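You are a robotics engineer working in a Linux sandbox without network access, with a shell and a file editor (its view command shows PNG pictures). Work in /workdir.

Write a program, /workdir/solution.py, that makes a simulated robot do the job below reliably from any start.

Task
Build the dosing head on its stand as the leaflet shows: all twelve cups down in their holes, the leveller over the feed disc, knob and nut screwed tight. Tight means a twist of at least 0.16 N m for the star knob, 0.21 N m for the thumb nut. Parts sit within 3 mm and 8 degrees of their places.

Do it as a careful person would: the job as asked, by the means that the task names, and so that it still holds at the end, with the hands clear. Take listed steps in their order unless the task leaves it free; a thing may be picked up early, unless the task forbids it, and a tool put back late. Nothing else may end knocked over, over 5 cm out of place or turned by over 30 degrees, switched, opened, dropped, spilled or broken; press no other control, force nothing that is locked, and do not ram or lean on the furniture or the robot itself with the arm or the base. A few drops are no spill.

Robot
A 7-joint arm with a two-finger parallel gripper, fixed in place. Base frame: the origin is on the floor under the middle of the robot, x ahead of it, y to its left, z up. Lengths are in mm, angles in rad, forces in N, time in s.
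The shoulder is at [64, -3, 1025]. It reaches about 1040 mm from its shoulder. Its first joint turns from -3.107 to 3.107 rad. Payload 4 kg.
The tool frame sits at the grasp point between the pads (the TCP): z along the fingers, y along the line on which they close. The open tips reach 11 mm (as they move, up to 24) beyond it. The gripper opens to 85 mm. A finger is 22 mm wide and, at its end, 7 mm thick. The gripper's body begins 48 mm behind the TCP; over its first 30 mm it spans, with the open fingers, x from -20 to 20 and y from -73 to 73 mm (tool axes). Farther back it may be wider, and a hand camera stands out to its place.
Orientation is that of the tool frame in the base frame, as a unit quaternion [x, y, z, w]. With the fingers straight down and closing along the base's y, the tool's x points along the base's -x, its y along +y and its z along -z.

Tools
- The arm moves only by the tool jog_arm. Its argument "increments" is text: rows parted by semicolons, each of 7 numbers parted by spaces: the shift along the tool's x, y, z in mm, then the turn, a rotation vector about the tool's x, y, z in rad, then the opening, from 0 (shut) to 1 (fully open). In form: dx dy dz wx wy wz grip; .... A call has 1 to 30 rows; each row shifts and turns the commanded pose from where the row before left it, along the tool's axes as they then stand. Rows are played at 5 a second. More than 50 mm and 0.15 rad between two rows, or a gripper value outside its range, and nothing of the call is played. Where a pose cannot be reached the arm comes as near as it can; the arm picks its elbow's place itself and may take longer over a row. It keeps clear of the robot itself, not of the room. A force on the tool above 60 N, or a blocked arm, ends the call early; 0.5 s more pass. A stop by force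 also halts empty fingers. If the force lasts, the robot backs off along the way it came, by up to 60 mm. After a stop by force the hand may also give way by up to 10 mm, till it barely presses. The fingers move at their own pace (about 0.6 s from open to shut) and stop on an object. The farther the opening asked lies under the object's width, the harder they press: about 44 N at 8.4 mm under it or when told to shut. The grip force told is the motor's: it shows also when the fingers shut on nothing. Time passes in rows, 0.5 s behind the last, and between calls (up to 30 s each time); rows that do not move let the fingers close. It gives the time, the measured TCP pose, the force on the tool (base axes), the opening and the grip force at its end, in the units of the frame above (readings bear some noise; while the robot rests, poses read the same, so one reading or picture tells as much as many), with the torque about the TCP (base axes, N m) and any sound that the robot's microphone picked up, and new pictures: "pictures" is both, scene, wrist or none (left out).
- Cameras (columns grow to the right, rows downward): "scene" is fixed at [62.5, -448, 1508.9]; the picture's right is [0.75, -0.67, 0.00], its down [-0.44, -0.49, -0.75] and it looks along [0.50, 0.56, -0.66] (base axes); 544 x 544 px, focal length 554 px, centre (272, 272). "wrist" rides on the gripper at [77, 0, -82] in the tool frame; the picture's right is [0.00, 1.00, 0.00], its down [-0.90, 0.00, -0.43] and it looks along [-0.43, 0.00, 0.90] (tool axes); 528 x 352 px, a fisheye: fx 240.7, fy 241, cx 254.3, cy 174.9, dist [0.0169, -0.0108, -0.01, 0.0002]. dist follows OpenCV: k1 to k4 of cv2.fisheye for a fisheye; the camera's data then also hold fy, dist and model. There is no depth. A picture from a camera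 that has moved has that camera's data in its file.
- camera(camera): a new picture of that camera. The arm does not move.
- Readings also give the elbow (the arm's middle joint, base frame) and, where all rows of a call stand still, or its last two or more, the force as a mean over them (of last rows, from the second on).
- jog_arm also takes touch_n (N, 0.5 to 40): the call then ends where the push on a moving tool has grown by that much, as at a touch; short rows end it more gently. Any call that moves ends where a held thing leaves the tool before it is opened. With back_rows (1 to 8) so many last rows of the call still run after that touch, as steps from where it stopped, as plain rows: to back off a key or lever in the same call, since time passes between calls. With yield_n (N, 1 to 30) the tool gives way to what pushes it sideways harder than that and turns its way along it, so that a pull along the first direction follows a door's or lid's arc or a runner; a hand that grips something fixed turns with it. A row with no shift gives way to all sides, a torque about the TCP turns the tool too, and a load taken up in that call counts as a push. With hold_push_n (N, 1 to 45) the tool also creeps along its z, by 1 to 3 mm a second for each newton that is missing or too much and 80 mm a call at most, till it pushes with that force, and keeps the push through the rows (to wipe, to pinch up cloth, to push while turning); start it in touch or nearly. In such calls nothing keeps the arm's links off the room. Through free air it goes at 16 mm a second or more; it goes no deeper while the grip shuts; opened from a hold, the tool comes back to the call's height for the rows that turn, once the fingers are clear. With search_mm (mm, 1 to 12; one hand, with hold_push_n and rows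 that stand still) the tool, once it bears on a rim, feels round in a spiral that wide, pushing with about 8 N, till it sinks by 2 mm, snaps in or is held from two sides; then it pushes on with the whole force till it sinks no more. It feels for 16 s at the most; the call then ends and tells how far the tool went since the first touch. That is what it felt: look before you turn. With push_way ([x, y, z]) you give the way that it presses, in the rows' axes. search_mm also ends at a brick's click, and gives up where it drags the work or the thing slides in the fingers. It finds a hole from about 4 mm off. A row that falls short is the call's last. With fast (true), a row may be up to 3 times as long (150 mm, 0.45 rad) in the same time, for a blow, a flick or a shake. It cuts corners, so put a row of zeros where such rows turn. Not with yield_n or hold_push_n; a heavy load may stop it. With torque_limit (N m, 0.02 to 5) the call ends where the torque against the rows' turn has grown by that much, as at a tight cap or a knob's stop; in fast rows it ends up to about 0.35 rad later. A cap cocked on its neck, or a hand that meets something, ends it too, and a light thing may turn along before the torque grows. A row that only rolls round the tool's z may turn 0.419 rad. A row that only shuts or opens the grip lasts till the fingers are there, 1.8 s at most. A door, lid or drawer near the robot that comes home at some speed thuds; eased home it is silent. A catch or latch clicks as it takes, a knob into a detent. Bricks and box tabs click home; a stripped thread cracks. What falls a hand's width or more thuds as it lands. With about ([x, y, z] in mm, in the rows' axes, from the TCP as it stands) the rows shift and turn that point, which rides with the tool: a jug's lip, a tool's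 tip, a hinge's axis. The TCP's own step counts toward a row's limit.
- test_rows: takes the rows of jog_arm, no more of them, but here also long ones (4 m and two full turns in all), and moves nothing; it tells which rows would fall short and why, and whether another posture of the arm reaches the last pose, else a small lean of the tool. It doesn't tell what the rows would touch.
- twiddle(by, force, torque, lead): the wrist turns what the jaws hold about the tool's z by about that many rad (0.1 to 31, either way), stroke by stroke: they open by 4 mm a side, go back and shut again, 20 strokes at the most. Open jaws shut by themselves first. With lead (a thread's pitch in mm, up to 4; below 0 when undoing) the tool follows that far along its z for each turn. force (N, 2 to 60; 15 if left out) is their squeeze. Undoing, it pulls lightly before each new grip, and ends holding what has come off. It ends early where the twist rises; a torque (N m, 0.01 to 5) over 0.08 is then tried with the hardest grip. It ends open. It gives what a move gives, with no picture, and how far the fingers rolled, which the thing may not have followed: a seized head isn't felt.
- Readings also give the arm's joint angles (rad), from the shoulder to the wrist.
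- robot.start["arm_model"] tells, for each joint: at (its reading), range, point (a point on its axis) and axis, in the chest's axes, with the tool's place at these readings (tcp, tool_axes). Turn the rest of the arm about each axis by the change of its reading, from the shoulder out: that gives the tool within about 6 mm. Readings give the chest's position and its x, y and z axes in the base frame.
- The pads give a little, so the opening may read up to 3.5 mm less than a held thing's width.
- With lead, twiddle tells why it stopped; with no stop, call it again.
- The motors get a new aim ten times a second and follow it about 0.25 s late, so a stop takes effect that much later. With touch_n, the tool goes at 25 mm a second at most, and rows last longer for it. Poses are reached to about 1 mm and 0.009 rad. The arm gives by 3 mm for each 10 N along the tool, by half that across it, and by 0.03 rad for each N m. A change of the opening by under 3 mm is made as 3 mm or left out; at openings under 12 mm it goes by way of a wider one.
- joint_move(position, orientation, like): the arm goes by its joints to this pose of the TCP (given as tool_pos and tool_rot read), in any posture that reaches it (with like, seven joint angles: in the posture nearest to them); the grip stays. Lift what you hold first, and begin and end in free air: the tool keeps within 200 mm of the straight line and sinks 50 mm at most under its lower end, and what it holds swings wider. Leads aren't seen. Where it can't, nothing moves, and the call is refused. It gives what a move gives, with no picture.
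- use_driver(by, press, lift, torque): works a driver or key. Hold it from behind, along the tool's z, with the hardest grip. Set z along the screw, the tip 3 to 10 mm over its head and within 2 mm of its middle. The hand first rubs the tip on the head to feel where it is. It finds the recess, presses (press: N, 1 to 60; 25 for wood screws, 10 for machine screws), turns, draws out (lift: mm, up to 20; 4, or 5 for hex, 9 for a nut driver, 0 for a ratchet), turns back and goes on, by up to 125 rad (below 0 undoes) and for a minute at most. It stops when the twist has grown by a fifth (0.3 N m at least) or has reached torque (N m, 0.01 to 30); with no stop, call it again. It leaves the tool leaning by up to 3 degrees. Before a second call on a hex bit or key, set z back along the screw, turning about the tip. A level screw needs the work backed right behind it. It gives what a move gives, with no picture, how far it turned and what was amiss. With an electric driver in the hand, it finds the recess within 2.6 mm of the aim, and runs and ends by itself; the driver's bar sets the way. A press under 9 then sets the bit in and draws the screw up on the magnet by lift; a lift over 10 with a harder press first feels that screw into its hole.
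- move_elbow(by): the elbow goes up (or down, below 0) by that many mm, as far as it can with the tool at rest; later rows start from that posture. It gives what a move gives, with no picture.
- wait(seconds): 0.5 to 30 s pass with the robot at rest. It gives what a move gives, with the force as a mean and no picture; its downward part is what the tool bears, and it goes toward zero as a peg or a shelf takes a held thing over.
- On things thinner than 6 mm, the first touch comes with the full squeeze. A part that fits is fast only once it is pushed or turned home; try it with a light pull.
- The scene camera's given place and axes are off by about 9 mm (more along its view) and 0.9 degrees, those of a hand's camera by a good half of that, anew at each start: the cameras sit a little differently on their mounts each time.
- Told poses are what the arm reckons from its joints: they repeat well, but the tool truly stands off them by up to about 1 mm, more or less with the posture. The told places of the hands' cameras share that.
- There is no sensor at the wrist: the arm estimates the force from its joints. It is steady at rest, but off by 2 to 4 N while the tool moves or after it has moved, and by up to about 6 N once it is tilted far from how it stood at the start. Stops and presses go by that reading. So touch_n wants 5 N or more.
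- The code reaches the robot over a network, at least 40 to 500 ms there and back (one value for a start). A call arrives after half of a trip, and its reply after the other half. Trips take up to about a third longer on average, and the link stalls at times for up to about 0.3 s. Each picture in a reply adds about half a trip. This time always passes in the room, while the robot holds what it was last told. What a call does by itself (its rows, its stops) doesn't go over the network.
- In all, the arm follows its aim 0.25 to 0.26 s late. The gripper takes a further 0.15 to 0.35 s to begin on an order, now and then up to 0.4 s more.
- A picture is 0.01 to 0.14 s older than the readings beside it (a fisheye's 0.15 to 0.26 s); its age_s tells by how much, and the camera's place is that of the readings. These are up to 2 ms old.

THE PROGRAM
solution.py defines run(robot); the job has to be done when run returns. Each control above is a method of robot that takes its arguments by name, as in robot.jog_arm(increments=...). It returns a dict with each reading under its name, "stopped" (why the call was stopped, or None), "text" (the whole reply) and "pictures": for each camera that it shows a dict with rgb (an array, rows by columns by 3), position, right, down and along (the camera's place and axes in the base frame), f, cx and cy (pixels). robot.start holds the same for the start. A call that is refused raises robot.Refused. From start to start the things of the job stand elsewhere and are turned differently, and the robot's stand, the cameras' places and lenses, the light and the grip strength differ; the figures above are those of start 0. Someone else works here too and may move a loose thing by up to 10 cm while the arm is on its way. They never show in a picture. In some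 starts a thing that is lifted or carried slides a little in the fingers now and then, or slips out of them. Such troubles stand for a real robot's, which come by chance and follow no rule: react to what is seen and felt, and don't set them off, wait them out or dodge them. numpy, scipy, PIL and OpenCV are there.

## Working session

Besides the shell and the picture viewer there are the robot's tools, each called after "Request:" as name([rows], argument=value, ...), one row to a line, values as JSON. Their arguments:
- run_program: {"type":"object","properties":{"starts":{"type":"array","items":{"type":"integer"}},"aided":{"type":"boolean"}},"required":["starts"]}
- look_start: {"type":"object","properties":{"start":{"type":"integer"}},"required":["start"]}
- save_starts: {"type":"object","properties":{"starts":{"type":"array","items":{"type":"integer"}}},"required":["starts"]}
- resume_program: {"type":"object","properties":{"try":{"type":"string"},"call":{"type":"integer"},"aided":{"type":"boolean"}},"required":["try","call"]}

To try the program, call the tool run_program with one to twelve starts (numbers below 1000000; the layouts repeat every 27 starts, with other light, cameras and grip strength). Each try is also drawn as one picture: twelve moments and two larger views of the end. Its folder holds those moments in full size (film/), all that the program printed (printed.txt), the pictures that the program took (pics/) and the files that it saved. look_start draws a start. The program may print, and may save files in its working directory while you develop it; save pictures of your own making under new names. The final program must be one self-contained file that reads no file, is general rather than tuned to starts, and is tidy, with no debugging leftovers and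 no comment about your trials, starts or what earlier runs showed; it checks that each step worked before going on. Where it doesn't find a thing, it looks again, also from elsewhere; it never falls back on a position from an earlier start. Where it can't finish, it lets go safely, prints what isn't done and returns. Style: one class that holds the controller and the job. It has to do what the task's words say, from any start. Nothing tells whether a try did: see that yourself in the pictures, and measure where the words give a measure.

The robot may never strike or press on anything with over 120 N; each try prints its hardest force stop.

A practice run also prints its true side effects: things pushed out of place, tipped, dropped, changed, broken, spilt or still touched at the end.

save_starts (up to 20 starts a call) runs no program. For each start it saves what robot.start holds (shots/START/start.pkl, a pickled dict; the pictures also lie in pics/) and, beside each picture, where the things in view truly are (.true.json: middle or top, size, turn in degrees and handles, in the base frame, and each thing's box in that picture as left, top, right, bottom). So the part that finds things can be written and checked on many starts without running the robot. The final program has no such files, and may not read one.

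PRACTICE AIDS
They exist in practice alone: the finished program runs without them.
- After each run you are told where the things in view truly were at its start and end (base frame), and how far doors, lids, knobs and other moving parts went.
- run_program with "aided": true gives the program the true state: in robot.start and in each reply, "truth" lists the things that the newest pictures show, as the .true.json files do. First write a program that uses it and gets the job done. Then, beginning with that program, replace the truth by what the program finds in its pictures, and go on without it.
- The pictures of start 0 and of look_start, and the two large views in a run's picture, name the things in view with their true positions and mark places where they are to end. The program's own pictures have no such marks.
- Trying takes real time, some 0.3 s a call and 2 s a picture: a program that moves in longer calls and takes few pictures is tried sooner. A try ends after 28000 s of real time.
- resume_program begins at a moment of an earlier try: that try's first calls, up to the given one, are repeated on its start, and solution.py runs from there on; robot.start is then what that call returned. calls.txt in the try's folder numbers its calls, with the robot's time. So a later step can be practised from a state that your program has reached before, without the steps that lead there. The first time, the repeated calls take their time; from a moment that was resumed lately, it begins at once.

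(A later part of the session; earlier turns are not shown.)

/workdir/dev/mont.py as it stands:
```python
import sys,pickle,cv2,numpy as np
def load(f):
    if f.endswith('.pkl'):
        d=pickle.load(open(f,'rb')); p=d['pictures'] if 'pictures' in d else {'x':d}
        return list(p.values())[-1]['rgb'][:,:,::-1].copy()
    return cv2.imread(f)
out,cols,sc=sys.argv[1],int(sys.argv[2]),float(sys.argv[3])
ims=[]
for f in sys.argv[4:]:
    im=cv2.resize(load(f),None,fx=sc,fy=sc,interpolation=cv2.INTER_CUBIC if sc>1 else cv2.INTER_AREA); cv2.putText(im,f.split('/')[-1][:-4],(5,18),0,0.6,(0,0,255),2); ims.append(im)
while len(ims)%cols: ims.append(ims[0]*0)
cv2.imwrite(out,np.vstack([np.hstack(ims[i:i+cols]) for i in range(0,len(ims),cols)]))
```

Request:
run_program(starts=[0,1,2,3,4,5,6,7,8], aided=true)

```text
start 0: the program ran to its end; ended at 55 s after 20 calls; force stops 0; side effects: none; picture: runs/007_start0/film.png
truly, at the start (base frame, mm): thrust bush middle [459.0, 93.0, 748.0], turned 13.0 degrees; cup disc middle [686.0, 387.0, 753.0], turned 22.0 degrees; wide cup middle [429.0, 151.0, 754.0], turned 83.0 degrees; wide cup middle [448.0, 378.0, 754.0], turned -81.0 degrees; wide cup middle [545.0, 397.0, 754.0], turned -6.0 degrees; wide cup middle [401.0, 312.0, 754.0], turned 8.0 degrees; wide cup middle [563.0, 585.0, 754.0], turned 171.0 degrees; wide cup middle [521.0, 662.0, 754.0], turned 146.0 degrees; dose spacer middle [439.0, 466.0, 746.0], turned -22.0 degrees; feed disc middle [676.0, -32.0, 752.0], turned -110.0 degrees; narrow cup middle [530.0, 317.0, 763.0], turned -65.0 degrees; narrow cup middle [541.0, 91.0, 763.0], turned -105.0 degrees; narrow cup middle [570.0, -261.0, 763.0], turned -167.0 degrees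; narrow cup middle [619.0, -196.0, 763.0], turned -84.0 degrees; narrow cup middle [800.0, -170.0, 763.0], turned 66.0 degrees; narrow cup middle [430.0, -112.0, 763.0], turned 152.0 degrees
truly, at the end (base frame, mm): thrust bush middle [459.0, 93.0, 748.0], turned 13.0 degrees; cup disc middle [686.0, 387.0, 753.0], turned 22.0 degrees; wide cup middle [429.0, 151.0, 754.0], turned 83.0 degrees; wide cup middle [448.0, 378.0, 754.0], turned -81.0 degrees; wide cup middle [545.0, 397.0, 754.0], turned -6.0 degrees; wide cup middle [401.0, 312.0, 754.0], turned 8.0 degrees; wide cup middle [563.0, 585.0, 754.0], turned 171.0 degrees; wide cup middle [521.0, 662.0, 754.0], turned 146.0 degrees; dose spacer middle [439.0, 466.0, 746.0], turned -22.0 degrees; feed disc middle [676.0, -32.0, 752.0], turned -110.0 degrees; narrow cup middle [530.0, 317.0, 763.0], turned -65.0 degrees; narrow cup middle [541.0, 91.0, 763.0], turned -105.0 degrees; narrow cup middle [570.0, -261.0, 763.0], turned -167.0 degrees; narrow cup middle [619.0, -196.0, 763.0], turned -84.0 degrees; narrow cup middle [800.0, -170.0, 763.0], turned 66.0 degrees; narrow cup middle [430.0, -112.0, 763.0], turned 152.0 degrees
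v00 [-0.2 -0.   0.3] [1.351, 0.188, 0.194, 1.906, -0.058, 0.953, 0.073] None
v01 [-0.6 -1.3  0.8] [1.094, 0.185, 0.351, 1.916, -0.079, 0.948, 0.087] None
v02 [0.6 0.1 0.7] [0.82, 0.199, 0.506, 1.911, -0.124, 0.958, 0.136] None
v03 [ 0.4  0.5 -0.1] [0.572, 0.216, 0.696, 1.918, -0.185, 0.965, 0.208] None
v04 [0.1 0.1 0.8] [0.325, 0.243, 0.89, 1.918, -0.243, 0.984, 0.274] None
v05 [-0.7  0.   0.6] [0.017, 0.265, 1.016, 1.925, -0.288, 0.993, 0.319] None
v06 [ 0.2 -0.8  0.4] [-0.223, 0.693, 0.778, 1.365, -0.665, 0.911, 0.456] None
v07 [-0.4  0.8  0.6] [0.089, 0.67, 0.696, 1.37, -0.597, 0.878, 0.415] None
v08 [-0.3 -0.2  1.3] [0.408, 0.658, 0.639, 1.367, -0.546, 0.864, 0.379] None
v09 [-0.9  0.   0.7] [0.709, 0.641, 0.548, 1.367, -0.476, 0.841, 0.335] None
v10 [-0.8 -0.6  0.6] [1.009, 0.628, 0.461, 1.363, -0.401, 0.831, 0.291] None
v11 [-0.1 -1.   0.9] [1.309, 0.614, 0.374, 1.367, -0.33, 0.808, 0.241] None
solution.py:87: RuntimeWarning: Mean of empty slice
  M=np.nan_to_num(np.nanmean(L,0)); K=cv2.getStructuringElement(cv2.MORPH_ELLIPSE,(39,39)).astype(float); S=cv2.filter2D(M,-1,K/K.sum()); i=np.unravel_index(S.argmax(),S.shape); C=np.array([X[i],Y[i],0]); print('stand',C,S.max())
stand [666. 212.   0.] 0.8449529512403762
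s00 [0.8 0.1 0.7] [0.656, 0.602, 0.494, 1.67, -0.567, 0.548, 0.471] None
s01 [0.2 0.4 0.7] [0.407, 0.911, 0.183, 0.829, -0.148, 1.415, 1.566] None
s02 [-0.2 -0.4 -1. ] [0.293, 1.011, -0.024, 0.625, 0.017, 1.503, 2.534] None
s03 [-0.7 -0.6 -0.6] [0.579, 0.969, 0.73, 0.846, -0.585, 1.485, -1.229] None
s04 [-0.4 -0.4 -0.3] [1.288, 0.88, 0.918, 1.801, -0.155, 0.328, -0.949] None
s05 [0.2 0.5 3.8] [-0.737, 1.22, -1.354, 1.744, 1.129, 0.616, 0.192] None
s06 [ 0.4 -0.2 -2.5] [0.469, 0.874, 0.18, 2.328, 0.087, -0.955, -0.173] None

start 1: the program ran to its end; ended at 62 s after 20 calls; force stops 1, the hardest at 66 N; side effects: none; picture: runs/007_start1/film.png
truly, at the start (base frame, mm): thrust bush middle [374.0, 365.0, 748.0], turned 171.0 degrees; cup disc middle [608.0, 515.0, 753.0], turned 51.0 degrees; wide cup middle [330.0, 521.0, 754.0], turned 117.0 degrees; wide cup middle [395.0, 299.0, 754.0], turned 62.0 degrees; wide cup middle [317.0, 592.0, 754.0], turned -7.0 degrees; wide cup middle [698.0, 296.0, 754.0], turned -129.0 degrees; wide cup middle [479.0, 660.0, 754.0], turned 159.0 degrees; wide cup middle [405.0, 672.0, 754.0], turned 62.0 degrees; dose spacer middle [318.0, 10.0, 746.0], turned -33.0 degrees; feed disc middle [556.0, -9.0, 752.0], turned -65.0 degrees; narrow cup middle [440.0, 192.0, 763.0], turned 55.0 degrees; narrow cup middle [421.0, 37.0, 763.0], turned -78.0 degrees; narrow cup middle [384.0, -88.0, 763.0], turned 5.0 degrees; narrow cup middle [744.0, -185.0, 763.0], turned 39.0 degrees; narrow cup middle [376.0, 115.0, 763.0], turned -90.0 degrees; narrow cup middle [574.0, -171.0, 763.0], turned -42.0 degrees
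truly, at the end (base frame, mm): thrust bush middle [374.0, 365.0, 748.0], turned 171.0 degrees; cup disc middle [608.0, 515.0, 753.0], turned 51.0 degrees; wide cup middle [330.0, 521.0, 754.0], turned 117.0 degrees; wide cup middle [395.0, 299.0, 754.0], turned 62.0 degrees; wide cup middle [317.0, 592.0, 754.0], turned -7.0 degrees; wide cup middle [698.0, 296.0, 754.0], turned -129.0 degrees; wide cup middle [479.0, 660.0, 754.0], turned 159.0 degrees; wide cup middle [405.0, 672.0, 754.0], turned 62.0 degrees; dose spacer middle [318.0, 10.0, 746.0], turned -33.0 degrees; feed disc middle [556.0, -9.0, 752.0], turned -65.0 degrees; narrow cup middle [440.0, 192.0, 763.0], turned 55.0 degrees; narrow cup middle [421.0, 37.0, 763.0], turned -78.0 degrees; narrow cup middle [384.0, -88.0, 763.0], turned 5.0 degrees; narrow cup middle [744.0, -185.0, 763.0], turned 39.0 degrees; narrow cup middle [376.0, 115.0, 763.0], turned -90.0 degrees; narrow cup middle [574.0, -171.0, 763.0], turned -42.0 degrees
v00 [ 0.  -0.3  0.6] [1.213, 0.187, 0.024, 1.906, -0.005, 0.946, 0.014] None
v01 [ 0.2 -0.1 -0.6] [1.005, 0.192, 0.255, 1.908, -0.07, 0.955, 0.082] None
v02 [ 0.7 -0.1 -0.2] [0.742, 0.197, 0.415, 1.908, -0.106, 0.958, 0.122] None
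v03 [ 0.1 -0.3  0.9] [0.515, 0.208, 0.621, 1.915, -0.155, 0.963, 0.168] None
v04 [-0.8 -0.2  1. ] [0.232, 0.216, 0.766, 1.925, -0.197, 0.962, 0.222] None
v05 [-0.3  0.3 -0.1] [-0.028, 0.253, 0.949, 1.925, -0.264, 0.984, 0.288] None
v06 [1.3 0.7 0.1] [-0.255, 0.675, 0.709, 1.363, -0.609, 0.89, 0.422] None
v07 [0.1 0.2 0.1] [0.054, 0.658, 0.632, 1.365, -0.543, 0.862, 0.377] None
v08 [ 0.1 -0.6  1.1] [0.367, 0.648, 0.571, 1.36, -0.499, 0.857, 0.349] None
v09 [-0.8 -0.2  0.3] [0.677, 0.632, 0.489, 1.368, -0.424, 0.824, 0.3] None
v10 [-0.4 -0.6 -0.4] [0.977, 0.621, 0.405, 1.363, -0.353, 0.817, 0.258] None
v11 [ 0.3 -0.   0.9] [1.285, 0.614, 0.326, 1.358, -0.279, 0.806, 0.197] None
solution.py:87: RuntimeWarning: Mean of empty slice
  M=np.nan_to_num(np.nanmean(L,0)); K=cv2.getStructuringElement(cv2.MORPH_ELLIPSE,(39,39)).astype(float); S=cv2.filter2D(M,-1,K/K.sum()); i=np.unravel_index(S.argmax(),S.shape); C=np.array([X[i],Y[i],0]); print('stand',C,S.max())
stand [566. 264.   0.] 0.7131879098944964
s00 [ 2.4  0.9 -1.3] [0.726, 0.456, 0.347, 1.904, -0.45, 0.403, 0.424] None
s01 [0.1 0.6 0.8] [0.518, 0.714, 0.063, 1.22, -0.045, 1.206, 1.525] None
s02 [-0.5 -0.2 -0.5] [0.353, 0.801, -0.195, 1.072, 0.145, 1.281, 2.456] None
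s03 [-0.1 -0.3 -1. ] [0.836, 0.796, 0.742, 1.236, -0.531, 1.3, -1.126] None
s04 [-0.5  1.1  0.7] [1.585, 0.819, 0.981, 2.018, -0.106, 0.239, -1.023] None
s05 [ 0.4 -1.7 -0.8] [0.192, 0.625, 0.251, 2.005, 1.754, -0.803, -0.799] None
s06 [65.  -7.1 64.6] [-0.595, 0.983, -1.108, 2.211, 2.471, 0.433, -1.422] stopped in row 4: the force on the tool passed its limit at 66 N (the readings are from after the stop); the commanded pose is now the measured one

start 2: the program ran to its end; ended at 53 s after 20 calls; force stops 0; side effects: none; picture: runs/007_start2/film.png
truly, at the start (base frame, mm): thrust bush middle [532.0, 419.0, 748.0], turned 146.0 degrees; cup disc middle [720.0, 415.0, 753.0], turned 88.0 degrees; wide cup middle [557.0, 169.0, 754.0], turned -27.0 degrees; wide cup middle [597.0, 352.0, 754.0], turned 116.0 degrees; wide cup middle [458.0, 502.0, 754.0], turned -150.0 degrees; wide cup middle [568.0, 498.0, 754.0], turned -170.0 degrees; wide cup middle [524.0, 574.0, 754.0], turned 41.0 degrees; wide cup middle [433.0, 604.0, 754.0], turned -87.0 degrees; dose spacer middle [519.0, 252.0, 746.0], turned 40.0 degrees; feed disc middle [704.0, 3.0, 752.0], turned -9.0 degrees; narrow cup middle [493.0, -84.0, 763.0], turned 177.0 degrees; narrow cup middle [504.0, -167.0, 763.0], turned -124.0 degrees; narrow cup middle [432.0, -82.0, 763.0], turned -120.0 degrees; narrow cup middle [594.0, -167.0, 763.0], turned 141.0 degrees; narrow cup middle [553.0, -105.0, 763.0], turned -120.0 degrees; narrow cup middle [493.0, 113.0, 763.0], turned 153.0 degrees
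truly, at the end (base frame, mm): thrust bush middle [532.0, 419.0, 748.0], turned 146.0 degrees; cup disc middle [720.0, 415.0, 753.0], turned 88.0 degrees; wide cup middle [557.0, 169.0, 754.0], turned -27.0 degrees; wide cup middle [597.0, 352.0, 754.0], turned 116.0 degrees; wide cup middle [458.0, 502.0, 754.0], turned -150.0 degrees; wide cup middle [568.0, 498.0, 754.0], turned -170.0 degrees; wide cup middle [524.0, 574.0, 754.0], turned 41.0 degrees; wide cup middle [433.0, 604.0, 754.0], turned -87.0 degrees; feed disc middle [704.0, 3.0, 752.0], turned -9.0 degrees; narrow cup middle [493.0, -84.0, 763.0], turned 177.0 degrees; narrow cup middle [504.0, -167.0, 763.0], turned -124.0 degrees; narrow cup middle [432.0, -82.0, 763.0], turned -120.0 degrees; narrow cup middle [594.0, -167.0, 763.0], turned 141.0 degrees; narrow cup middle [553.0, -105.0, 763.0], turned -120.0 degrees; narrow cup middle [493.0, 113.0, 763.0], turned 153.0 degrees; post sleeve middle [808.0, -154.0, 753.0], turned -19.0 degrees
v00 [-1.5  0.1  0.1] [0.565, 0.274, -0.78, 1.885, 0.246, 0.972, -0.244] None
v01 [ 0.7 -1.1 -0.2] [0.291, 0.244, -0.613, 1.887, 0.182, 0.962, -0.187] None
v02 [ 0.5  0.5 -1.5] [0.028, 0.227, -0.438, 1.885, 0.115, 0.955, -0.106] None
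v03 [-0.1 -0.4  0.4] [-0.208, 0.204, -0.248, 1.892, 0.07, 0.953, -0.077] None
v04 [-0.2  0.5 -0.4] [-0.447, 0.192, -0.058, 1.901, 0.017, 0.946, -0.017] None
v05 [-0.7 -0.1 -0.4] [-0.688, 0.19, 0.134, 1.902, -0.038, 0.955, 0.038] None
v06 [ 0.4 -0.  -0.7] [-0.62, 0.607, 0.045, 1.349, -0.031, 0.782, 0.017] None
v07 [-0.2  0.2 -0.3] [-0.318, 0.609, -0.031, 1.347, 0.031, 0.785, -0.024] None
v08 [-1.4  0.   1.2] [-0.019, 0.609, -0.113, 1.349, 0.089, 0.785, -0.063] None
v09 [-0.7  0.4 -0.8] [0.276, 0.623, -0.215, 1.342, 0.188, 0.794, -0.127] None
v10 [ 0.4 -0.3  0.1] [0.585, 0.632, -0.284, 1.333, 0.25, 0.812, -0.175] None
v11 [-0.8 -0.6  0.2] [0.89, 0.635, -0.36, 1.344, 0.312, 0.806, -0.213] None
solution.py:87: RuntimeWarning: Mean of empty slice
  M=np.nan_to_num(np.nanmean(L,0)); K=cv2.getStructuringElement(cv2.MORPH_ELLIPSE,(39,39)).astype(float); S=cv2.filter2D(M,-1,K/K.sum()); i=np.unravel_index(S.argmax(),S.shape); C=np.array([X[i],Y[i],0]); print('stand',C,S.max())
stand [662. 208.   0.] 0.783789563729683
s00 [1.1 0.5 0.2] [0.229, 0.571, -0.154, 1.674, 0.188, 0.466, -0.148] None
s01 [1.1 0.2 0.8] [0.138, 0.96, -0.578, 0.841, 0.468, 1.443, 1.269] None
s02 [ 0.2 -0.4 -0.6] [0.115, 1.073, -0.716, 0.637, 0.611, 1.56, 2.314] None
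s03 [-0.3  1.1 -0.4] [0.321, 0.894, -0.017, 0.869, 0.017, 1.375, -1.496] None
s04 [0.6 0.  0.1] [0.981, 0.721, 0.387, 1.798, 0.881, 0.471, -1.859] None
s05 [-1.6  0.6 -0.5] [0.515, 0.885, 0.948, 1.815, 1.553, -1.272, -0.934] None
s06 [ 2.6 -0.6 -0.3] [1.011, 1.15, 0.983, 2.36, 0.456, -1.164, -0.979] None

start 3: the program ran to its end; ended at 58 s after 20 calls; force stops 0; side effects: none; picture: runs/007_start3/film.png
truly, at the start (base frame, mm): thrust bush middle [411.0, 198.0, 748.0], turned 40.0 degrees; cup disc middle [431.0, 421.0, 753.0], turned -25.0 degrees; wide cup middle [199.0, 472.0, 754.0], turned 58.0 degrees; wide cup middle [212.0, 280.0, 754.0], turned -80.0 degrees; wide cup middle [327.0, 552.0, 754.0], turned 179.0 degrees; wide cup middle [348.0, 297.0, 754.0], turned 66.0 degrees; wide cup middle [495.0, 125.0, 754.0], turned -115.0 degrees; wide cup middle [265.0, 377.0, 754.0], turned -150.0 degrees; dose spacer middle [523.0, 25.0, 746.0], turned -137.0 degrees; feed disc middle [782.0, 131.0, 752.0], turned 26.0 degrees; narrow cup middle [817.0, -16.0, 763.0], turned -55.0 degrees; narrow cup middle [622.0, -104.0, 763.0], turned -1.0 degrees; narrow cup middle [688.0, -44.0, 763.0], turned -43.0 degrees; narrow cup middle [654.0, 59.0, 763.0], turned 80.0 degrees; narrow cup middle [928.0, -22.0, 763.0], turned 70.0 degrees; narrow cup middle [729.0, -115.0, 763.0], turned 161.0 degrees
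truly, at the end (base frame, mm): thrust bush middle [411.0, 198.0, 748.0], turned 40.0 degrees; cup disc middle [431.0, 421.0, 753.0], turned -25.0 degrees; wide cup middle [327.0, 552.0, 754.0], turned 179.0 degrees; wide cup middle [348.0, 297.0, 754.0], turned 66.0 degrees; wide cup middle [495.0, 125.0, 754.0], turned -115.0 degrees; wide cup middle [265.0, 377.0, 754.0], turned -150.0 degrees; dose spacer middle [523.0, 25.0, 746.0], turned -137.0 degrees; feed disc middle [782.0, 131.0, 752.0], turned 26.0 degrees; narrow cup middle [817.0, -16.0, 763.0], turned -55.0 degrees; narrow cup middle [622.0, -104.0, 763.0], turned -1.0 degrees; narrow cup middle [688.0, -44.0, 763.0], turned -43.0 degrees; narrow cup middle [654.0, 59.0, 763.0], turned 80.0 degrees; narrow cup middle [928.0, -22.0, 763.0], turned 70.0 degrees; narrow cup middle [729.0, -115.0, 763.0], turned 161.0 degrees; post sleeve middle [598.0, 96.0, 753.0], turned -79.0 degrees; leaf leveller middle [796.0, -85.0, 750.0], turned 141.0 degrees
v00 [ 0.7  2.9 -0.8] [1.143, 0.194, -0.058, 1.899, 0.01, 0.953, -0.002] None
v01 [ 1.5  0.7 -0.8] [0.935, 0.185, 0.168, 1.913, -0.042, 0.941, 0.047] None
v02 [ 2.8  0.9 -0.9] [0.67, 0.192, 0.33, 1.908, -0.084, 0.953, 0.099] None
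v03 [ 1.9  0.6 -0.1] [0.414, 0.197, 0.49, 1.911, -0.115, 0.96, 0.126] None
v04 [ 2.4 -1.2 -1. ] [0.182, 0.216, 0.702, 1.918, -0.18, 0.963, 0.194] None
v05 [ 1.1 -2.1 -0.1] [-0.106, 0.232, 0.848, 1.923, -0.23, 0.976, 0.258] None
v06 [ 2.1 -2.2  0.2] [-0.274, 0.667, 0.67, 1.365, -0.567, 0.873, 0.384] None
v07 [ 1.2 -0.1  0.2] [0.026, 0.646, 0.583, 1.368, -0.508, 0.855, 0.363] None
v08 [ 2.7  0.5 -0.9] [0.339, 0.639, 0.508, 1.363, -0.436, 0.831, 0.307] None
v09 [ 3.1  0.4 -0.3] [0.641, 0.628, 0.428, 1.356, -0.372, 0.824, 0.262] None
v10 [1.4 1.2 0.7] [0.941, 0.614, 0.344, 1.36, -0.307, 0.81, 0.229] None
v11 [0.7 1.9 0.2] [1.255, 0.609, 0.271, 1.361, -0.232, 0.794, 0.164] None
solution.py:87: RuntimeWarning: Mean of empty slice
  M=np.nan_to_num(np.nanmean(L,0)); K=cv2.getStructuringElement(cv2.MORPH_ELLIPSE,(39,39)).astype(float); S=cv2.filter2D(M,-1,K/K.sum()); i=np.unravel_index(S.argmax(),S.shape); C=np.array([X[i],Y[i],0]); print('stand',C,S.max())
stand [610. 268.   0.] 0.9193755346449954
s00 [4.1 2.3 0. ] [0.674, 0.527, 0.326, 1.768, -0.407, 0.461, 0.361] None
s01 [-0.8  2.3 -1.8] [0.457, 0.819, -0.002, 1.019, 0.005, 1.3, 1.491] None
s02 [-2.3  0.9 -0.4] [0.335, 0.92, -0.23, 0.829, 0.185, 1.407, 2.452] None
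s03 [ 0.5 -2.5 -0.8] [0.714, 0.867, 0.635, 1.03, -0.482, 1.374, -1.213] None
s04 [3.3 0.  2. ] [1.436, 0.824, 0.888, 1.887, 0.021, 0.3, -1.117] None
s05 [ 0.7  1.9 -0.1] [0.133, 0.667, 0.147, 1.88, 1.833, -0.742, -0.932] None
s06 [ 2.2 -0.2  1.1] [0.728, 0.909, 0.386, 2.433, 0.19, -1.091, -0.347] None

start 4: the program ran to its end; ended at 56 s after 20 calls; force stops 0; side effects: none; picture: runs/007_start4/film.png
truly, at the start (base frame, mm): thrust bush middle [448.0, 439.0, 748.0], turned -29.0 degrees; cup disc middle [684.0, 302.0, 753.0], turned -84.0 degrees; wide cup middle [536.0, 92.0, 754.0], turned 23.0 degrees; wide cup middle [691.0, 485.0, 754.0], turned -143.0 degrees; wide cup middle [601.0, 452.0, 754.0], turned -19.0 degrees; wide cup middle [542.0, 257.0, 754.0], turned -168.0 degrees; wide cup middle [503.0, 368.0, 754.0], turned 58.0 degrees; wide cup middle [606.0, 552.0, 754.0], turned 26.0 degrees; dose spacer middle [532.0, 192.0, 746.0], turned -158.0 degrees; feed disc middle [686.0, -111.0, 752.0], turned -115.0 degrees; narrow cup middle [436.0, -119.0, 763.0], turned 94.0 degrees; narrow cup middle [515.0, -1.0, 763.0], turned -7.0 degrees; narrow cup middle [783.0, -277.0, 763.0], turned 127.0 degrees; narrow cup middle [534.0, -76.0, 763.0], turned -71.0 degrees; narrow cup middle [475.0, -354.0, 763.0], turned 9.0 degrees; narrow cup middle [537.0, -141.0, 763.0], turned 177.0 degrees
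truly, at the end (base frame, mm): cup disc middle [684.0, 302.0, 753.0], turned -84.0 degrees; wide cup middle [536.0, 92.0, 754.0], turned 23.0 degrees; wide cup middle [691.0, 485.0, 754.0], turned -143.0 degrees; wide cup middle [601.0, 452.0, 754.0], turned -19.0 degrees; wide cup middle [542.0, 257.0, 754.0], turned -168.0 degrees; wide cup middle [503.0, 368.0, 754.0], turned 58.0 degrees; wide cup middle [606.0, 552.0, 754.0], turned 26.0 degrees; dose spacer middle [532.0, 192.0, 746.0], turned -158.0 degrees; feed disc middle [686.0, -111.0, 752.0], turned -115.0 degrees; narrow cup middle [436.0, -119.0, 763.0], turned 94.0 degrees; narrow cup middle [515.0, -1.0, 763.0], turned -7.0 degrees; narrow cup middle [783.0, -277.0, 763.0], turned 127.0 degrees; narrow cup middle [534.0, -76.0, 763.0], turned -71.0 degrees; narrow cup middle [475.0, -354.0, 763.0], turned 9.0 degrees; narrow cup middle [537.0, -141.0, 763.0], turned 177.0 degrees; post sleeve middle [446.0, 11.0, 753.0], turned -172.0 degrees
v00 [-1.  -0.   0.6] [0.754, 0.229, -0.534, 1.892, 0.154, 0.955, -0.154] None
v01 [ 0.8 -0.3 -1. ] [0.49, 0.216, -0.361, 1.89, 0.096, 0.953, -0.093] None
v02 [ 0.  -0.1  0.3] [0.239, 0.201, -0.185, 1.894, 0.044, 0.951, -0.038] None
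v03 [-1.1 -0.6  0.9] [0.0, 0.188, 0.0, 1.902, 0.005, 0.949, -0.01] None
v04 [ 1.7  0.4 -0.1] [-0.248, 0.194, 0.182, 1.897, -0.049, 0.956, 0.059] None
v05 [-2.   0.8  0.9] [-0.483, 0.185, 0.368, 1.918, -0.082, 0.948, 0.079] None
v06 [1.  1.  0.1] [-0.499, 0.613, 0.258, 1.354, -0.227, 0.798, 0.161] None
v07 [-0.4  0.3  1.1] [-0.202, 0.606, 0.171, 1.353, -0.15, 0.792, 0.108] None
v08 [-0.3 -0.4  0.4] [0.096, 0.609, 0.084, 1.344, -0.073, 0.796, 0.054] None
v09 [0.8 0.5 0.2] [0.396, 0.611, -0.003, 1.34, 0.003, 0.792, -0.005] None
v10 [-1.4  0.5  0. ] [0.7, 0.611, -0.087, 1.349, 0.086, 0.785, -0.058] None
v11 [-0.4 -1.1  1.3] [1.007, 0.609, -0.148, 1.354, 0.124, 0.78, -0.082] None
solution.py:87: RuntimeWarning: Mean of empty slice
  M=np.nan_to_num(np.nanmean(L,0)); K=cv2.getStructuringElement(cv2.MORPH_ELLIPSE,(39,39)).astype(float); S=cv2.filter2D(M,-1,K/K.sum()); i=np.unravel_index(S.argmax(),S.shape); C=np.array([X[i],Y[i],0]); print('stand',C,S.max())
stand [666. 112.   0.] 0.8355146849158822
s00 [ 0.3 -0.8 -0.3] [0.199, 0.522, 0.03, 1.752, -0.051, 0.431, 0.051] None
s01 [ 0.3  0.6 -0.3] [0.037, 0.867, -0.367, 0.974, 0.286, 1.346, 1.332] None
s02 [ 0.4  0.5 -0.1] [-0.033, 0.981, -0.553, 0.789, 0.454, 1.463, 2.33] None
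s03 [ 0.4 -0.3  0.3] [0.29, 0.836, 0.272, 0.995, -0.211, 1.33, -1.363] None
s04 [ 0.7  1.  -0.6] [1.051, 0.764, 0.693, 1.869, 0.503, 0.335, -1.562] None
s05 [ 0.4 -0.1  0.3] [0.255, 0.777, 0.75, 1.876, 1.63, -1.112, -0.888] None
s06 [ 0.2 -0.1  0.7] [0.763, 1.063, 0.819, 2.428, 0.375, -1.18, -0.771] None

start 5: the program ran to its end; ended at 58 s after 20 calls; force stops 0; side effects: none; picture: runs/007_start5/film.png
truly, at the start (base frame, mm): thrust bush middle [387.0, 231.0, 748.0], turned 121.0 degrees; cup disc middle [584.0, 408.0, 753.0], turned -70.0 degrees; wide cup middle [439.0, 675.0, 754.0], turned 83.0 degrees; wide cup middle [446.0, 476.0, 754.0], turned -41.0 degrees; wide cup middle [564.0, 562.0, 754.0], turned -17.0 degrees; wide cup middle [397.0, 403.0, 754.0], turned 25.0 degrees; wide cup middle [465.0, 582.0, 754.0], turned -175.0 degrees; wide cup middle [440.0, 309.0, 754.0], turned -154.0 degrees; dose spacer middle [375.0, 97.0, 746.0], turned -126.0 degrees; feed disc middle [649.0, -23.0, 752.0], turned -105.0 degrees; narrow cup middle [360.0, -189.0, 763.0], turned 55.0 degrees; narrow cup middle [464.0, 52.0, 763.0], turned 65.0 degrees; narrow cup middle [446.0, -168.0, 763.0], turned -81.0 degrees; narrow cup middle [504.0, 154.0, 763.0], turned 150.0 degrees; narrow cup middle [498.0, -95.0, 763.0], turned -9.0 degrees; narrow cup middle [414.0, -12.0, 763.0], turned 127.0 degrees
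truly, at the end (base frame, mm): thrust bush middle [387.0, 231.0, 748.0], turned 121.0 degrees; cup disc middle [584.0, 408.0, 753.0], turned -70.0 degrees; wide cup middle [439.0, 675.0, 754.0], turned 83.0 degrees; wide cup middle [446.0, 476.0, 754.0], turned -41.0 degrees; wide cup middle [564.0, 562.0, 754.0], turned -17.0 degrees; wide cup middle [397.0, 403.0, 754.0], turned 25.0 degrees; wide cup middle [465.0, 582.0, 754.0], turned -175.0 degrees; wide cup middle [440.0, 309.0, 754.0], turned -154.0 degrees; dose spacer middle [375.0, 97.0, 746.0], turned -126.0 degrees; feed disc middle [649.0, -23.0, 752.0], turned -105.0 degrees; narrow cup middle [464.0, 52.0, 763.0], turned 65.0 degrees; narrow cup middle [504.0, 154.0, 763.0], turned 150.0 degrees; narrow cup middle [414.0, -12.0, 763.0], turned 127.0 degrees; post sleeve middle [454.0, 116.0, 753.0], turned -103.0 degrees; leaf leveller middle [609.0, -306.0, 750.0], turned 28.0 degrees; star knob middle [482.0, 234.0, 751.0], turned 39.0 degrees
v00 [-0.3  0.4 -0.2] [1.204, 0.19, 0.014, 1.902, -0.005, 0.948, 0.012] None
v01 [ 0.5 -0.4 -0.2] [0.995, 0.188, 0.243, 1.909, -0.065, 0.949, 0.073] None
v02 [0.  1.1 0.6] [0.738, 0.194, 0.403, 1.908, -0.094, 0.956, 0.11] None
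v03 [-0.3 -0.8  0. ] [0.504, 0.208, 0.616, 1.916, -0.164, 0.963, 0.18] None
v04 [0.2 0.  0.4] [0.227, 0.222, 0.761, 1.922, -0.199, 0.963, 0.225] None
v05 [-0.   0.6  0.8] [-0.031, 0.248, 0.941, 1.925, -0.257, 0.983, 0.281] None
v06 [ 0.2 -0.4 -0.4] [-0.262, 0.674, 0.702, 1.367, -0.607, 0.885, 0.422] None
v07 [ 0.4 -0.8  1. ] [0.051, 0.658, 0.628, 1.363, -0.543, 0.862, 0.374] None
v08 [-0.2  0.4  0.7] [0.367, 0.648, 0.565, 1.356, -0.485, 0.859, 0.339] None
v09 [-0.4 -0.4  0.2] [0.663, 0.632, 0.473, 1.361, -0.417, 0.831, 0.302] None
v10 [-0.5 -0.1 -1.6] [0.979, 0.623, 0.401, 1.367, -0.344, 0.806, 0.244] None
v11 [-0.4  0.3  1.1] [1.278, 0.614, 0.318, 1.356, -0.276, 0.812, 0.202] None
solution.py:87: RuntimeWarning: Mean of empty slice
  M=np.nan_to_num(np.nanmean(L,0)); K=cv2.getStructuringElement(cv2.MORPH_ELLIPSE,(39,39)).astype(float); S=cv2.filter2D(M,-1,K/K.sum()); i=np.unravel_index(S.argmax(),S.shape); C=np.array([X[i],Y[i],0]); print('stand',C,S.max())
stand [614. 208.   0.] 0.793256344453949
s00 [-0.8 -0.9 -2.2] [0.62, 0.492, 0.372, 1.852, -0.469, 0.424, 0.424] None
s01 [1.2 0.7 0.6] [0.403, 0.771, 0.084, 1.11, -0.063, 1.265, 1.534] None
s02 [-1.  -0.1 -0.6] [0.255, 0.855, -0.162, 0.96, 0.126, 1.337, 2.471] None
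s03 [ 0.6 -0.   0. ] [0.688, 0.845, 0.74, 1.131, -0.539, 1.349, -1.154] None
s04 [-0.1 -0.1  0.9] [1.412, 0.827, 0.958, 1.957, -0.129, 0.267, -0.986] None
s05 [-3.3  1.3 -0.4] [-0.037, 0.641, 0.065, 1.946, 1.829, -0.703, -0.88] None
s06 [ 2.8 -1.4 -0.1] [0.586, 0.908, 0.318, 2.485, 0.143, -1.14, -0.267] None

start 6: the program ran to its end; ended at 64 s after 20 calls; force stops 0; side effects: none; picture: runs/007_start6/film.png
truly, at the start (base frame, mm): thrust bush middle [432.0, 245.0, 748.0], turned -8.0 degrees; cup disc middle [620.0, 387.0, 753.0], turned -108.0 degrees; wide cup middle [433.0, 485.0, 754.0], turned -28.0 degrees; wide cup middle [403.0, 115.0, 754.0], turned 71.0 degrees; wide cup middle [618.0, 528.0, 754.0], turned 51.0 degrees; wide cup middle [376.0, 576.0, 754.0], turned 40.0 degrees; wide cup middle [366.0, 382.0, 754.0], turned -7.0 degrees; wide cup middle [477.0, 607.0, 754.0], turned 69.0 degrees; dose spacer middle [488.0, 246.0, 746.0], turned 91.0 degrees; feed disc middle [654.0, -68.0, 752.0], turned 180.0 degrees; narrow cup middle [385.0, 32.0, 763.0], turned -13.0 degrees; narrow cup middle [412.0, -244.0, 763.0], turned 4.0 degrees; narrow cup middle [491.0, 102.0, 763.0], turned 47.0 degrees; narrow cup middle [492.0, -233.0, 763.0], turned 69.0 degrees; narrow cup middle [590.0, -233.0, 763.0], turned -138.0 degrees; narrow cup middle [525.0, -41.0, 763.0], turned -159.0 degrees
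truly, at the end (base frame, mm): cup disc middle [620.0, 387.0, 753.0], turned -108.0 degrees; wide cup middle [403.0, 115.0, 754.0], turned 71.0 degrees; wide cup middle [618.0, 528.0, 754.0], turned 51.0 degrees; wide cup middle [366.0, 382.0, 754.0], turned -7.0 degrees; dose spacer middle [488.0, 246.0, 746.0], turned 91.0 degrees; feed disc middle [654.0, -68.0, 752.0], turned 180.0 degrees; narrow cup middle [385.0, 32.0, 763.0], turned -13.0 degrees; narrow cup middle [412.0, -244.0, 763.0], turned 4.0 degrees; narrow cup middle [491.0, 102.0, 763.0], turned 47.0 degrees; narrow cup middle [492.0, -233.0, 763.0], turned 69.0 degrees; narrow cup middle [590.0, -233.0, 763.0], turned -138.0 degrees; narrow cup middle [525.0, -41.0, 763.0], turned -159.0 degrees; post sleeve middle [435.0, 386.0, 753.0], turned 121.0 degrees; leaf leveller middle [800.0, -193.0, 750.0], turned -165.0 degrees; star knob middle [377.0, -92.0, 751.0], turned -2.0 degrees; thumb nut middle [441.0, 2.0, 748.0], turned -129.0 degrees
v00 [-0.2  0.6  0.2] [1.133, 0.194, -0.072, 1.899, 0.016, 0.949, -0.009] None
v01 [-0.1 -0.4  0.5] [0.925, 0.187, 0.155, 1.908, -0.038, 0.946, 0.047] None
v02 [-0.2  0.1 -0.9] [0.665, 0.194, 0.319, 1.908, -0.08, 0.955, 0.089] None
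v03 [ 0.5 -1.3 -0.8] [0.391, 0.201, 0.48, 1.911, -0.131, 0.958, 0.147] None
v04 [0.5 0.6 0.9] [0.175, 0.213, 0.688, 1.915, -0.171, 0.967, 0.19] None
v05 [-1.2  0.   0.2] [-0.11, 0.229, 0.84, 1.927, -0.225, 0.969, 0.241] None
v06 [ 0.7  0.6 -1. ] [-0.295, 0.66, 0.635, 1.365, -0.553, 0.867, 0.389] None
v07 [0.  0.4 0.1] [0.026, 0.648, 0.572, 1.365, -0.487, 0.843, 0.339] None
v08 [-0.7  0.5 -0.2] [0.323, 0.634, 0.483, 1.361, -0.421, 0.834, 0.3] None
v09 [ 0.7 -0.5  0.8] [0.628, 0.623, 0.403, 1.358, -0.349, 0.817, 0.244] None
v10 [-0.7 -0.3  1.5] [0.932, 0.613, 0.321, 1.36, -0.281, 0.805, 0.204] None
v11 [-0.7 -0.5  0.9] [1.234, 0.607, 0.241, 1.36, -0.213, 0.796, 0.159] None
solution.py:87: RuntimeWarning: Mean of empty slice
  M=np.nan_to_num(np.nanmean(L,0)); K=cv2.getStructuringElement(cv2.MORPH_ELLIPSE,(39,39)).astype(float); S=cv2.filter2D(M,-1,K/K.sum()); i=np.unravel_index(S.argmax(),S.shape); C=np.array([X[i],Y[i],0]); print('stand',C,S.max())
stand [618. 160.   0.] 0.5558627642673835
s00 [ 0.9  0.2 -1. ] [0.538, 0.471, 0.363, 1.876, -0.442, 0.417, 0.407] None
s01 [-0.1 -0.2  0. ] [0.295, 0.738, 0.026, 1.176, -0.023, 1.225, 1.511] None
s02 [ 0.  -0.   0.4] [0.147, 0.831, -0.218, 1.014, 0.169, 1.314, 2.438] None
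s03 [-0.   0.7  0.2] [0.609, 0.812, 0.712, 1.183, -0.511, 1.319, -1.159] None
s04 [ 0.8 -0.7  0. ] [1.342, 0.812, 0.949, 1.99, -0.075, 0.246, -1.045] None
s05 [-2.2  1.1  1.9] [-0.021, 0.621, 0.211, 1.981, 1.78, -0.771, -0.836] None
s06 [ 1.3 -0.3 -0.6] [0.567, 0.939, 0.393, 2.527, 0.168, -1.206, -0.342] None

start 7: the program ran to its end; ended at 57 s after 20 calls; force stops 0; side effects: none; picture: runs/007_start7/film.png
truly, at the start (base frame, mm): thrust bush middle [462.0, 506.0, 748.0], turned 103.0 degrees; cup disc middle [732.0, 292.0, 753.0], turned -96.0 degrees; wide cup middle [476.0, 385.0, 754.0], turned 170.0 degrees; wide cup middle [508.0, 160.0, 754.0], turned 73.0 degrees; wide cup middle [441.0, 257.0, 754.0], turned 172.0 degrees; wide cup middle [470.0, 79.0, 754.0], turned 0.0 degrees; wide cup middle [563.0, 485.0, 754.0], turned 18.0 degrees; wide cup middle [544.0, 403.0, 754.0], turned -93.0 degrees; dose spacer middle [549.0, -45.0, 746.0], turned -121.0 degrees; feed disc middle [701.0, -163.0, 752.0], turned -100.0 degrees; narrow cup middle [405.0, 46.0, 763.0], turned -9.0 degrees; narrow cup middle [491.0, -148.0, 763.0], turned 9.0 degrees; narrow cup middle [570.0, -115.0, 763.0], turned 39.0 degrees; narrow cup middle [476.0, -262.0, 763.0], turned 69.0 degrees; narrow cup middle [506.0, 12.0, 763.0], turned 179.0 degrees; narrow cup middle [584.0, -319.0, 763.0], turned 176.0 degrees
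truly, at the end (base frame, mm): cup disc middle [732.0, 292.0, 753.0], turned -96.0 degrees; wide cup middle [476.0, 385.0, 754.0], turned 170.0 degrees; wide cup middle [508.0, 160.0, 754.0], turned 73.0 degrees; wide cup middle [441.0, 257.0, 754.0], turned 172.0 degrees; wide cup middle [470.0, 79.0, 754.0], turned 0.0 degrees; wide cup middle [563.0, 485.0, 754.0], turned 18.0 degrees; wide cup middle [544.0, 403.0, 754.0], turned -93.0 degrees; dose spacer middle [549.0, -45.0, 746.0], turned -121.0 degrees; feed disc middle [701.0, -163.0, 752.0], turned -100.0 degrees; narrow cup middle [405.0, 46.0, 763.0], turned -9.0 degrees; narrow cup middle [491.0, -148.0, 763.0], turned 9.0 degrees; narrow cup middle [570.0, -115.0, 763.0], turned 39.0 degrees; narrow cup middle [476.0, -262.0, 763.0], turned 69.0 degrees; narrow cup middle [506.0, 12.0, 763.0], turned 179.0 degrees; narrow cup middle [584.0, -319.0, 763.0], turned 176.0 degrees; post sleeve middle [459.0, -95.0, 753.0], turned 27.0 degrees
v00 [ 0.3  0.6 -0.2] [1.154, 0.194, -0.049, 1.899, 0.016, 0.951, -0.01] None
v01 [ 0.5 -0.   0. ] [0.942, 0.19, 0.182, 1.904, -0.052, 0.953, 0.061] None
v02 [ 1.  -0.2 -0.2] [0.682, 0.194, 0.346, 1.908, -0.087, 0.955, 0.099] None
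v03 [0.  0.5 0.3] [0.424, 0.197, 0.503, 1.915, -0.117, 0.955, 0.131] None
v04 [-0.3 -0.5 -0.5] [0.183, 0.218, 0.712, 1.92, -0.194, 0.967, 0.218] None
v05 [-0.6  0.   0.4] [-0.093, 0.234, 0.862, 1.923, -0.229, 0.976, 0.248] None
v06 [ 0.8  0.3 -1.2] [-0.271, 0.67, 0.677, 1.361, -0.576, 0.881, 0.394] None
v07 [-0.3 -0.2  0.1] [0.03, 0.651, 0.59, 1.36, -0.511, 0.86, 0.36] None
v08 [-0.9  0.8  0.1] [0.344, 0.637, 0.517, 1.363, -0.447, 0.838, 0.318] None
v09 [-0.4 -0.2  0.4] [0.648, 0.627, 0.436, 1.365, -0.379, 0.815, 0.269] None
v10 [-0.1 -0.6  0.4] [0.951, 0.618, 0.36, 1.358, -0.318, 0.813, 0.227] None
v11 [-0.7 -0.1 -0.2] [1.243, 0.609, 0.253, 1.36, -0.216, 0.796, 0.157] None
solution.py:87: RuntimeWarning: Mean of empty slice
  M=np.nan_to_num(np.nanmean(L,0)); K=cv2.getStructuringElement(cv2.MORPH_ELLIPSE,(39,39)).astype(float); S=cv2.filter2D(M,-1,K/K.sum()); i=np.unravel_index(S.argmax(),S.shape); C=np.array([X[i],Y[i],0]); print('stand',C,S.max())
stand [666. 108.   0.] 0.9355004277159964
s00 [ 2.   1.3 -1. ] [0.435, 0.541, 0.38, 1.758, -0.463, 0.475, 0.403] None
s01 [ 0.9 -0.5  0.6] [0.213, 0.831, 0.087, 0.991, -0.075, 1.323, 1.539] None
s02 [-0.1  0.7 -0.4] [0.098, 0.929, -0.133, 0.803, 0.115, 1.421, 2.484] None
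s03 [-0.3  0.1 -0.2] [0.461, 0.89, 0.71, 1.016, -0.545, 1.396, -1.182] None
s04 [-0.5 -0.4  0. ] [1.175, 0.848, 0.923, 1.885, -0.096, 0.29, -1.014] None
s05 [ 0.5 -0.2 -0.1] [-0.298, 0.674, -0.087, 1.857, 1.969, -0.614, -1.037] None
s06 [-0.3 -0.  -0.7] [0.335, 0.885, 0.216, 2.417, 0.101, -1.054, -0.19] None

start 8: the program ran to its end; ended at 58 s after 20 calls; force stops 0; side effects: none; picture: runs/007_start8/film.png
truly, at the start (base frame, mm): thrust bush middle [368.0, 196.0, 748.0], turned 160.0 degrees; cup disc middle [447.0, 434.0, 753.0], turned -90.0 degrees; wide cup middle [393.0, 705.0, 754.0], turned 179.0 degrees; wide cup middle [453.0, 613.0, 754.0], turned 16.0 degrees; wide cup middle [350.0, 580.0, 754.0], turned -31.0 degrees; wide cup middle [521.0, 702.0, 754.0], turned -18.0 degrees; wide cup middle [345.0, 286.0, 754.0], turned 64.0 degrees; wide cup middle [442.0, 552.0, 754.0], turned -179.0 degrees; dose spacer middle [318.0, 137.0, 746.0], turned -28.0 degrees; feed disc middle [598.0, 6.0, 752.0], turned 91.0 degrees; narrow cup middle [320.0, -80.0, 763.0], turned 143.0 degrees; narrow cup middle [335.0, 10.0, 763.0], turned 126.0 degrees; narrow cup middle [431.0, -138.0, 763.0], turned 62.0 degrees; narrow cup middle [637.0, -134.0, 763.0], turned -77.0 degrees; narrow cup middle [344.0, -148.0, 763.0], turned -175.0 degrees; narrow cup middle [563.0, -189.0, 763.0], turned -150.0 degrees
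truly, at the end (base frame, mm): thrust bush middle [368.0, 196.0, 748.0], turned 160.0 degrees; cup disc middle [447.0, 434.0, 753.0], turned -90.0 degrees; wide cup middle [393.0, 705.0, 754.0], turned 179.0 degrees; wide cup middle [453.0, 613.0, 754.0], turned 16.0 degrees; wide cup middle [350.0, 580.0, 754.0], turned -31.0 degrees; wide cup middle [521.0, 702.0, 754.0], turned -18.0 degrees; wide cup middle [345.0, 286.0, 754.0], turned 64.0 degrees; wide cup middle [442.0, 552.0, 754.0], turned -179.0 degrees; feed disc middle [598.0, 6.0, 752.0], turned 91.0 degrees; narrow cup middle [320.0, -80.0, 763.0], turned 143.0 degrees; narrow cup middle [431.0, -138.0, 763.0], turned 62.0 degrees; narrow cup middle [637.0, -134.0, 763.0], turned -77.0 degrees; narrow cup middle [344.0, -148.0, 763.0], turned -175.0 degrees; narrow cup middle [563.0, -189.0, 763.0], turned -150.0 degrees; post sleeve middle [326.0, 400.0, 753.0], turned 74.0 degrees; star knob middle [449.0, 263.0, 751.0], turned 43.0 degrees
v00 [0.3 0.4 0.4] [1.447, 0.188, 0.302, 1.909, -0.077, 0.953, 0.089] None
v01 [ 0.3  0.6 -0.6] [1.173, 0.197, 0.452, 1.913, -0.113, 0.953, 0.131] None
v02 [ 0.  -0.5  1.1] [0.932, 0.208, 0.653, 1.916, -0.171, 0.965, 0.199] None
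v03 [-1.2  0.3  0.5] [0.698, 0.229, 0.843, 1.927, -0.215, 0.967, 0.23] None
v04 [ 0.7 -0.1 -0.3] [0.398, 0.267, 0.995, 1.922, -0.288, 0.991, 0.323] None
v05 [ 0.5  0.3 -0.2] [0.093, 0.302, 1.129, 1.927, -0.346, 1.007, 0.38] None
v06 [0.9 0.3 1. ] [-0.19, 0.712, 0.852, 1.363, -0.731, 0.944, 0.494] None
v07 [-1.6 -0.1  0.2] [0.117, 0.684, 0.761, 1.377, -0.663, 0.897, 0.469] None
v08 [ 1.3  0.6 -0.1] [0.442, 0.681, 0.714, 1.356, -0.613, 0.899, 0.422] None
v09 [1.1 0.2 0.6] [0.752, 0.661, 0.634, 1.356, -0.541, 0.873, 0.37] None
v10 [-0.7  0.1 -0.2] [1.056, 0.641, 0.543, 1.367, -0.466, 0.841, 0.333] None
v11 [-0.3 -1.8  0.5] [1.37, 0.627, 0.483, 1.374, -0.428, 0.824, 0.311] None
solution.py:87: RuntimeWarning: Mean of empty slice
  M=np.nan_to_num(np.nanmean(L,0)); K=cv2.getStructuringElement(cv2.MORPH_ELLIPSE,(39,39)).astype(float); S=cv2.filter2D(M,-1,K/K.sum()); i=np.unravel_index(S.argmax(),S.shape); C=np.array([X[i],Y[i],0]); print('stand',C,S.max())
stand [566. 260.   0.] 0.7962401727157928
s00 [0.  0.3 1.8] [0.859, 0.464, 0.531, 1.922, -0.62, 0.438, 0.571] None
s01 [-0.2  0.1 -0.1] [0.592, 0.71, 0.213, 1.241, -0.147, 1.201, 1.593] None
s02 [ 0.1 -0.2 -0.5] [0.422, 0.789, -0.03, 1.079, 0.024, 1.276, 2.529] None
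s03 [-0.4 -0.2 -0.3] [0.904, 0.841, 0.92, 1.246, -0.654, 1.353, -1.047] None
s04 [-0.  -0.4  0. ] [1.606, 0.843, 1.035, 2.03, -0.33, 0.239, -0.813] None
s05 [ 1.5 -0.1 -0.2] [0.003, 0.616, -0.009, 1.997, 1.854, -0.663, -0.862] None
s06 [ 0.5 -0.4  0.6] [-0.346, 1.747, -1.429, 2.531, 2.691, 1.723, -1.607] None
```

```bash
cd /workdir; ls runs; grep -h stand runs/*/printed.txt; cat runs/*_start1/printed.txt | cut -c1-120
```

```text
002_start1
004_start0
005_start0
006_start0
007_start0
007_start1
007_start2
007_start3
007_start4
007_start5
007_start6
007_start7
007_start8
  M=np.nan_to_num(np.nanmean(L,0)); K=cv2.getStructuringElement(cv2.MORPH_ELLIPSE,(39,39)).astype(float); S=cv2.filter2D(M,-1,K/K.sum()); i=np.unravel_index(S.argmax(),S.shape); C=np.array([X[i],Y[i],0]); print('stand',C,S.max())
stand [666. 212.   0.] 0.8449529512403762
  M=np.nan_to_num(np.nanmean(L,0)); K=cv2.getStructuringElement(cv2.MORPH_ELLIPSE,(39,39)).astype(float); S=cv2.filter2D(M,-1,K/K.sum()); i=np.unravel_index(S.argmax(),S.shape); C=np.array([X[i],Y[i],0]); print('stand',C,S.max())
stand [566. 264.   0.] 0.7131879098944964
  M=np.nan_to_num(np.nanmean(L,0)); K=cv2.getStructuringElement(cv2.MORPH_ELLIPSE,(39,39)).astype(float); S=cv2.filter2D(M,-1,K/K.sum()); i=np.unravel_index(S.argmax(),S.shape); C=np.array([X[i],Y[i],0]); print('stand',C,S.max())
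stand [662. 208.   0.] 0.783789563729683
  M=np.nan_to_num(np.nanmean(L,0)); K=cv2.getStructuringElement(cv2.MORPH_ELLIPSE,(39,39)).astype(float); S=cv2.filter2D(M,-1,K/K.sum()); i=np.unravel_index(S.argmax(),S.shape); C=np.array([X[i],Y[i],0]); print('stand',C,S.max())
stand [610. 268.   0.] 0.9193755346449954
  M=np.nan_to_num(np.nanmean(L,0)); K=cv2.getStructuringElement(cv2.MORPH_ELLIPSE,(39,39)).astype(float); S=cv2.filter2D(M,-1,K/K.sum()); i=np.unravel_index(S.argmax(),S.shape); C=np.array([X[i],Y[i],0]); print('stand',C,S.max())
stand [666. 112.   0.] 0.8355146849158822
  M=np.nan_to_num(np.nanmean(L,0)); K=cv2.getStructuringElement(cv2.MORPH_ELLIPSE,(39,39)).astype(float); S=cv2.filter2D(M,-1,K/K.sum()); i=np.unravel_index(S.argmax(),S.shape); C=np.array([X[i],Y[i],0]); print('stand',C,S.max())
stand [614. 208.   0.] 0.793256344453949
  M=np.nan_to_num(np.nanmean(L,0)); K=cv2.getStructuringElement(cv2.MORPH_ELLIPSE,(39,39)).astype(float); S=cv2.filter2D(M,-1,K/K.sum()); i=np.unravel_index(S.argmax(),S.shape); C=np.array([X[i],Y[i],0]); print('stand',C,S.max())
stand [618. 160.   0.] 0.5558627642673835
  M=np.nan_to_num(np.nanmean(L,0)); K=cv2.getStructuringElement(cv2.MORPH_ELLIPSE,(39,39)).astype(float); S=cv2.filter2D(M,-1,K/K.sum()); i=np.unravel_index(S.argmax(),S.shape); C=np.array([X[i],Y[i],0]); print('stand',C,S.max())
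stand [666. 108.   0.] 0.9355004277159964
  M=np.nan_to_num(np.nanmean(L,0)); K=cv2.getStructuringElement(cv2.MORPH_ELLIPSE,(39,39)).astype(float); S=cv2.filter2D(M,-1,K/K.sum()); i=np.unravel_index(S.argmax(),S.shape); C=np.array([X[i],Y[i],0]); print('stand',C,S.max())
stand [566. 260.   0.] 0.7962401727157928
v00 [ 0.  -0.3  0.6] [1.213, 0.187, 0.024, 1.906, -0.005, 0.946, 0.014] None
v01 [ 0.2 -0.1 -0.6] [1.005, 0.192, 0.255, 1.908, -0.07, 0.955, 0.082] None
v02 [ 0.7 -0.1 -0.2] [0.742, 0.197, 0.415, 1.908, -0.106, 0.958, 0.122] None
v03 [ 0.1 -0.3  0.9] [0.515, 0.208, 0.621, 1.915, -0.155, 0.963, 0.168] None
v04 [-0.8 -0.2  1. ] [0.232, 0.216, 0.766, 1.925, -0.197, 0.962, 0.222] None
v05 [-0.3  0.3 -0.1] [-0.028, 0.253, 0.949, 1.925, -0.264, 0.984, 0.288] None
v06 [1.3 0.7 0.1] [-0.255, 0.675, 0.709, 1.363, -0.609, 0.89, 0.422] None
v07 [0.1 0.2 0.1] [0.054, 0.658, 0.632, 1.365, -0.543, 0.862, 0.377] None
v08 [ 0.1 -0.6  1.1] [0.367, 0.648, 0.571, 1.36, -0.499, 0.857, 0.349] None
v09 [-0.8 -0.2  0.3] [0.677, 0.632, 0.489, 1.368, -0.424, 0.824, 0.3] None
v10 [-0.4 -0.6 -0.4] [0.977, 0.621, 0.405, 1.363, -0.353, 0.817, 0.258] None
v11 [ 0.3 -0.   0.9] [1.285, 0.614, 0.326, 1.358, -0.279, 0.806, 0.197] None
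solution.py:87: RuntimeWarning: Mean of empty slice
  M=np.nan_to_num(np.nanmean(L,0)); K=cv2.getStructuringElement(cv2.MORPH_ELLIPSE,(39,39)).astype(float); S=cv2.filter2D
stand [566. 264.   0.] 0.7131879098944964
s00 [ 2.4  0.9 -1.3] [0.726, 0.456, 0.347, 1.904, -0.45, 0.403, 0.424] None
s01 [0.1 0.6 0.8] [0.518, 0.714, 0.063, 1.22, -0.045, 1.206, 1.525] None
s02 [-0.5 -0.2 -0.5] [0.353, 0.801, -0.195, 1.072, 0.145, 1.281, 2.456] None
s03 [-0.1 -0.3 -1. ] [0.836, 0.796, 0.742, 1.236, -0.531, 1.3, -1.126] None
s04 [-0.5  1.1  0.7] [1.585, 0.819, 0.981, 2.018, -0.106, 0.239, -1.023] None
s05 [ 0.4 -1.7 -0.8] [0.192, 0.625, 0.251, 2.005, 1.754, -0.803, -0.799] None
s06 [65.  -7.1 64.6] [-0.595, 0.983, -1.108, 2.211, 2.471, 0.433, -1.422] stopped in row 4: the force on the tool passed
```

```bash
cd /workdir; ls runs/007_start1/film; python3 dev/mont.py v/a.png 3 0.9 $(ls runs/007_start1/film/* | tail -3)
```

```text
00_0s.png
01_6s.png
02_13s.png
03_13s.png
04_20s.png
05_26s.png
06_31s.png
07_38s.png
08_48s.png
09_48s.png
10_57s.png
11_62s.png
```

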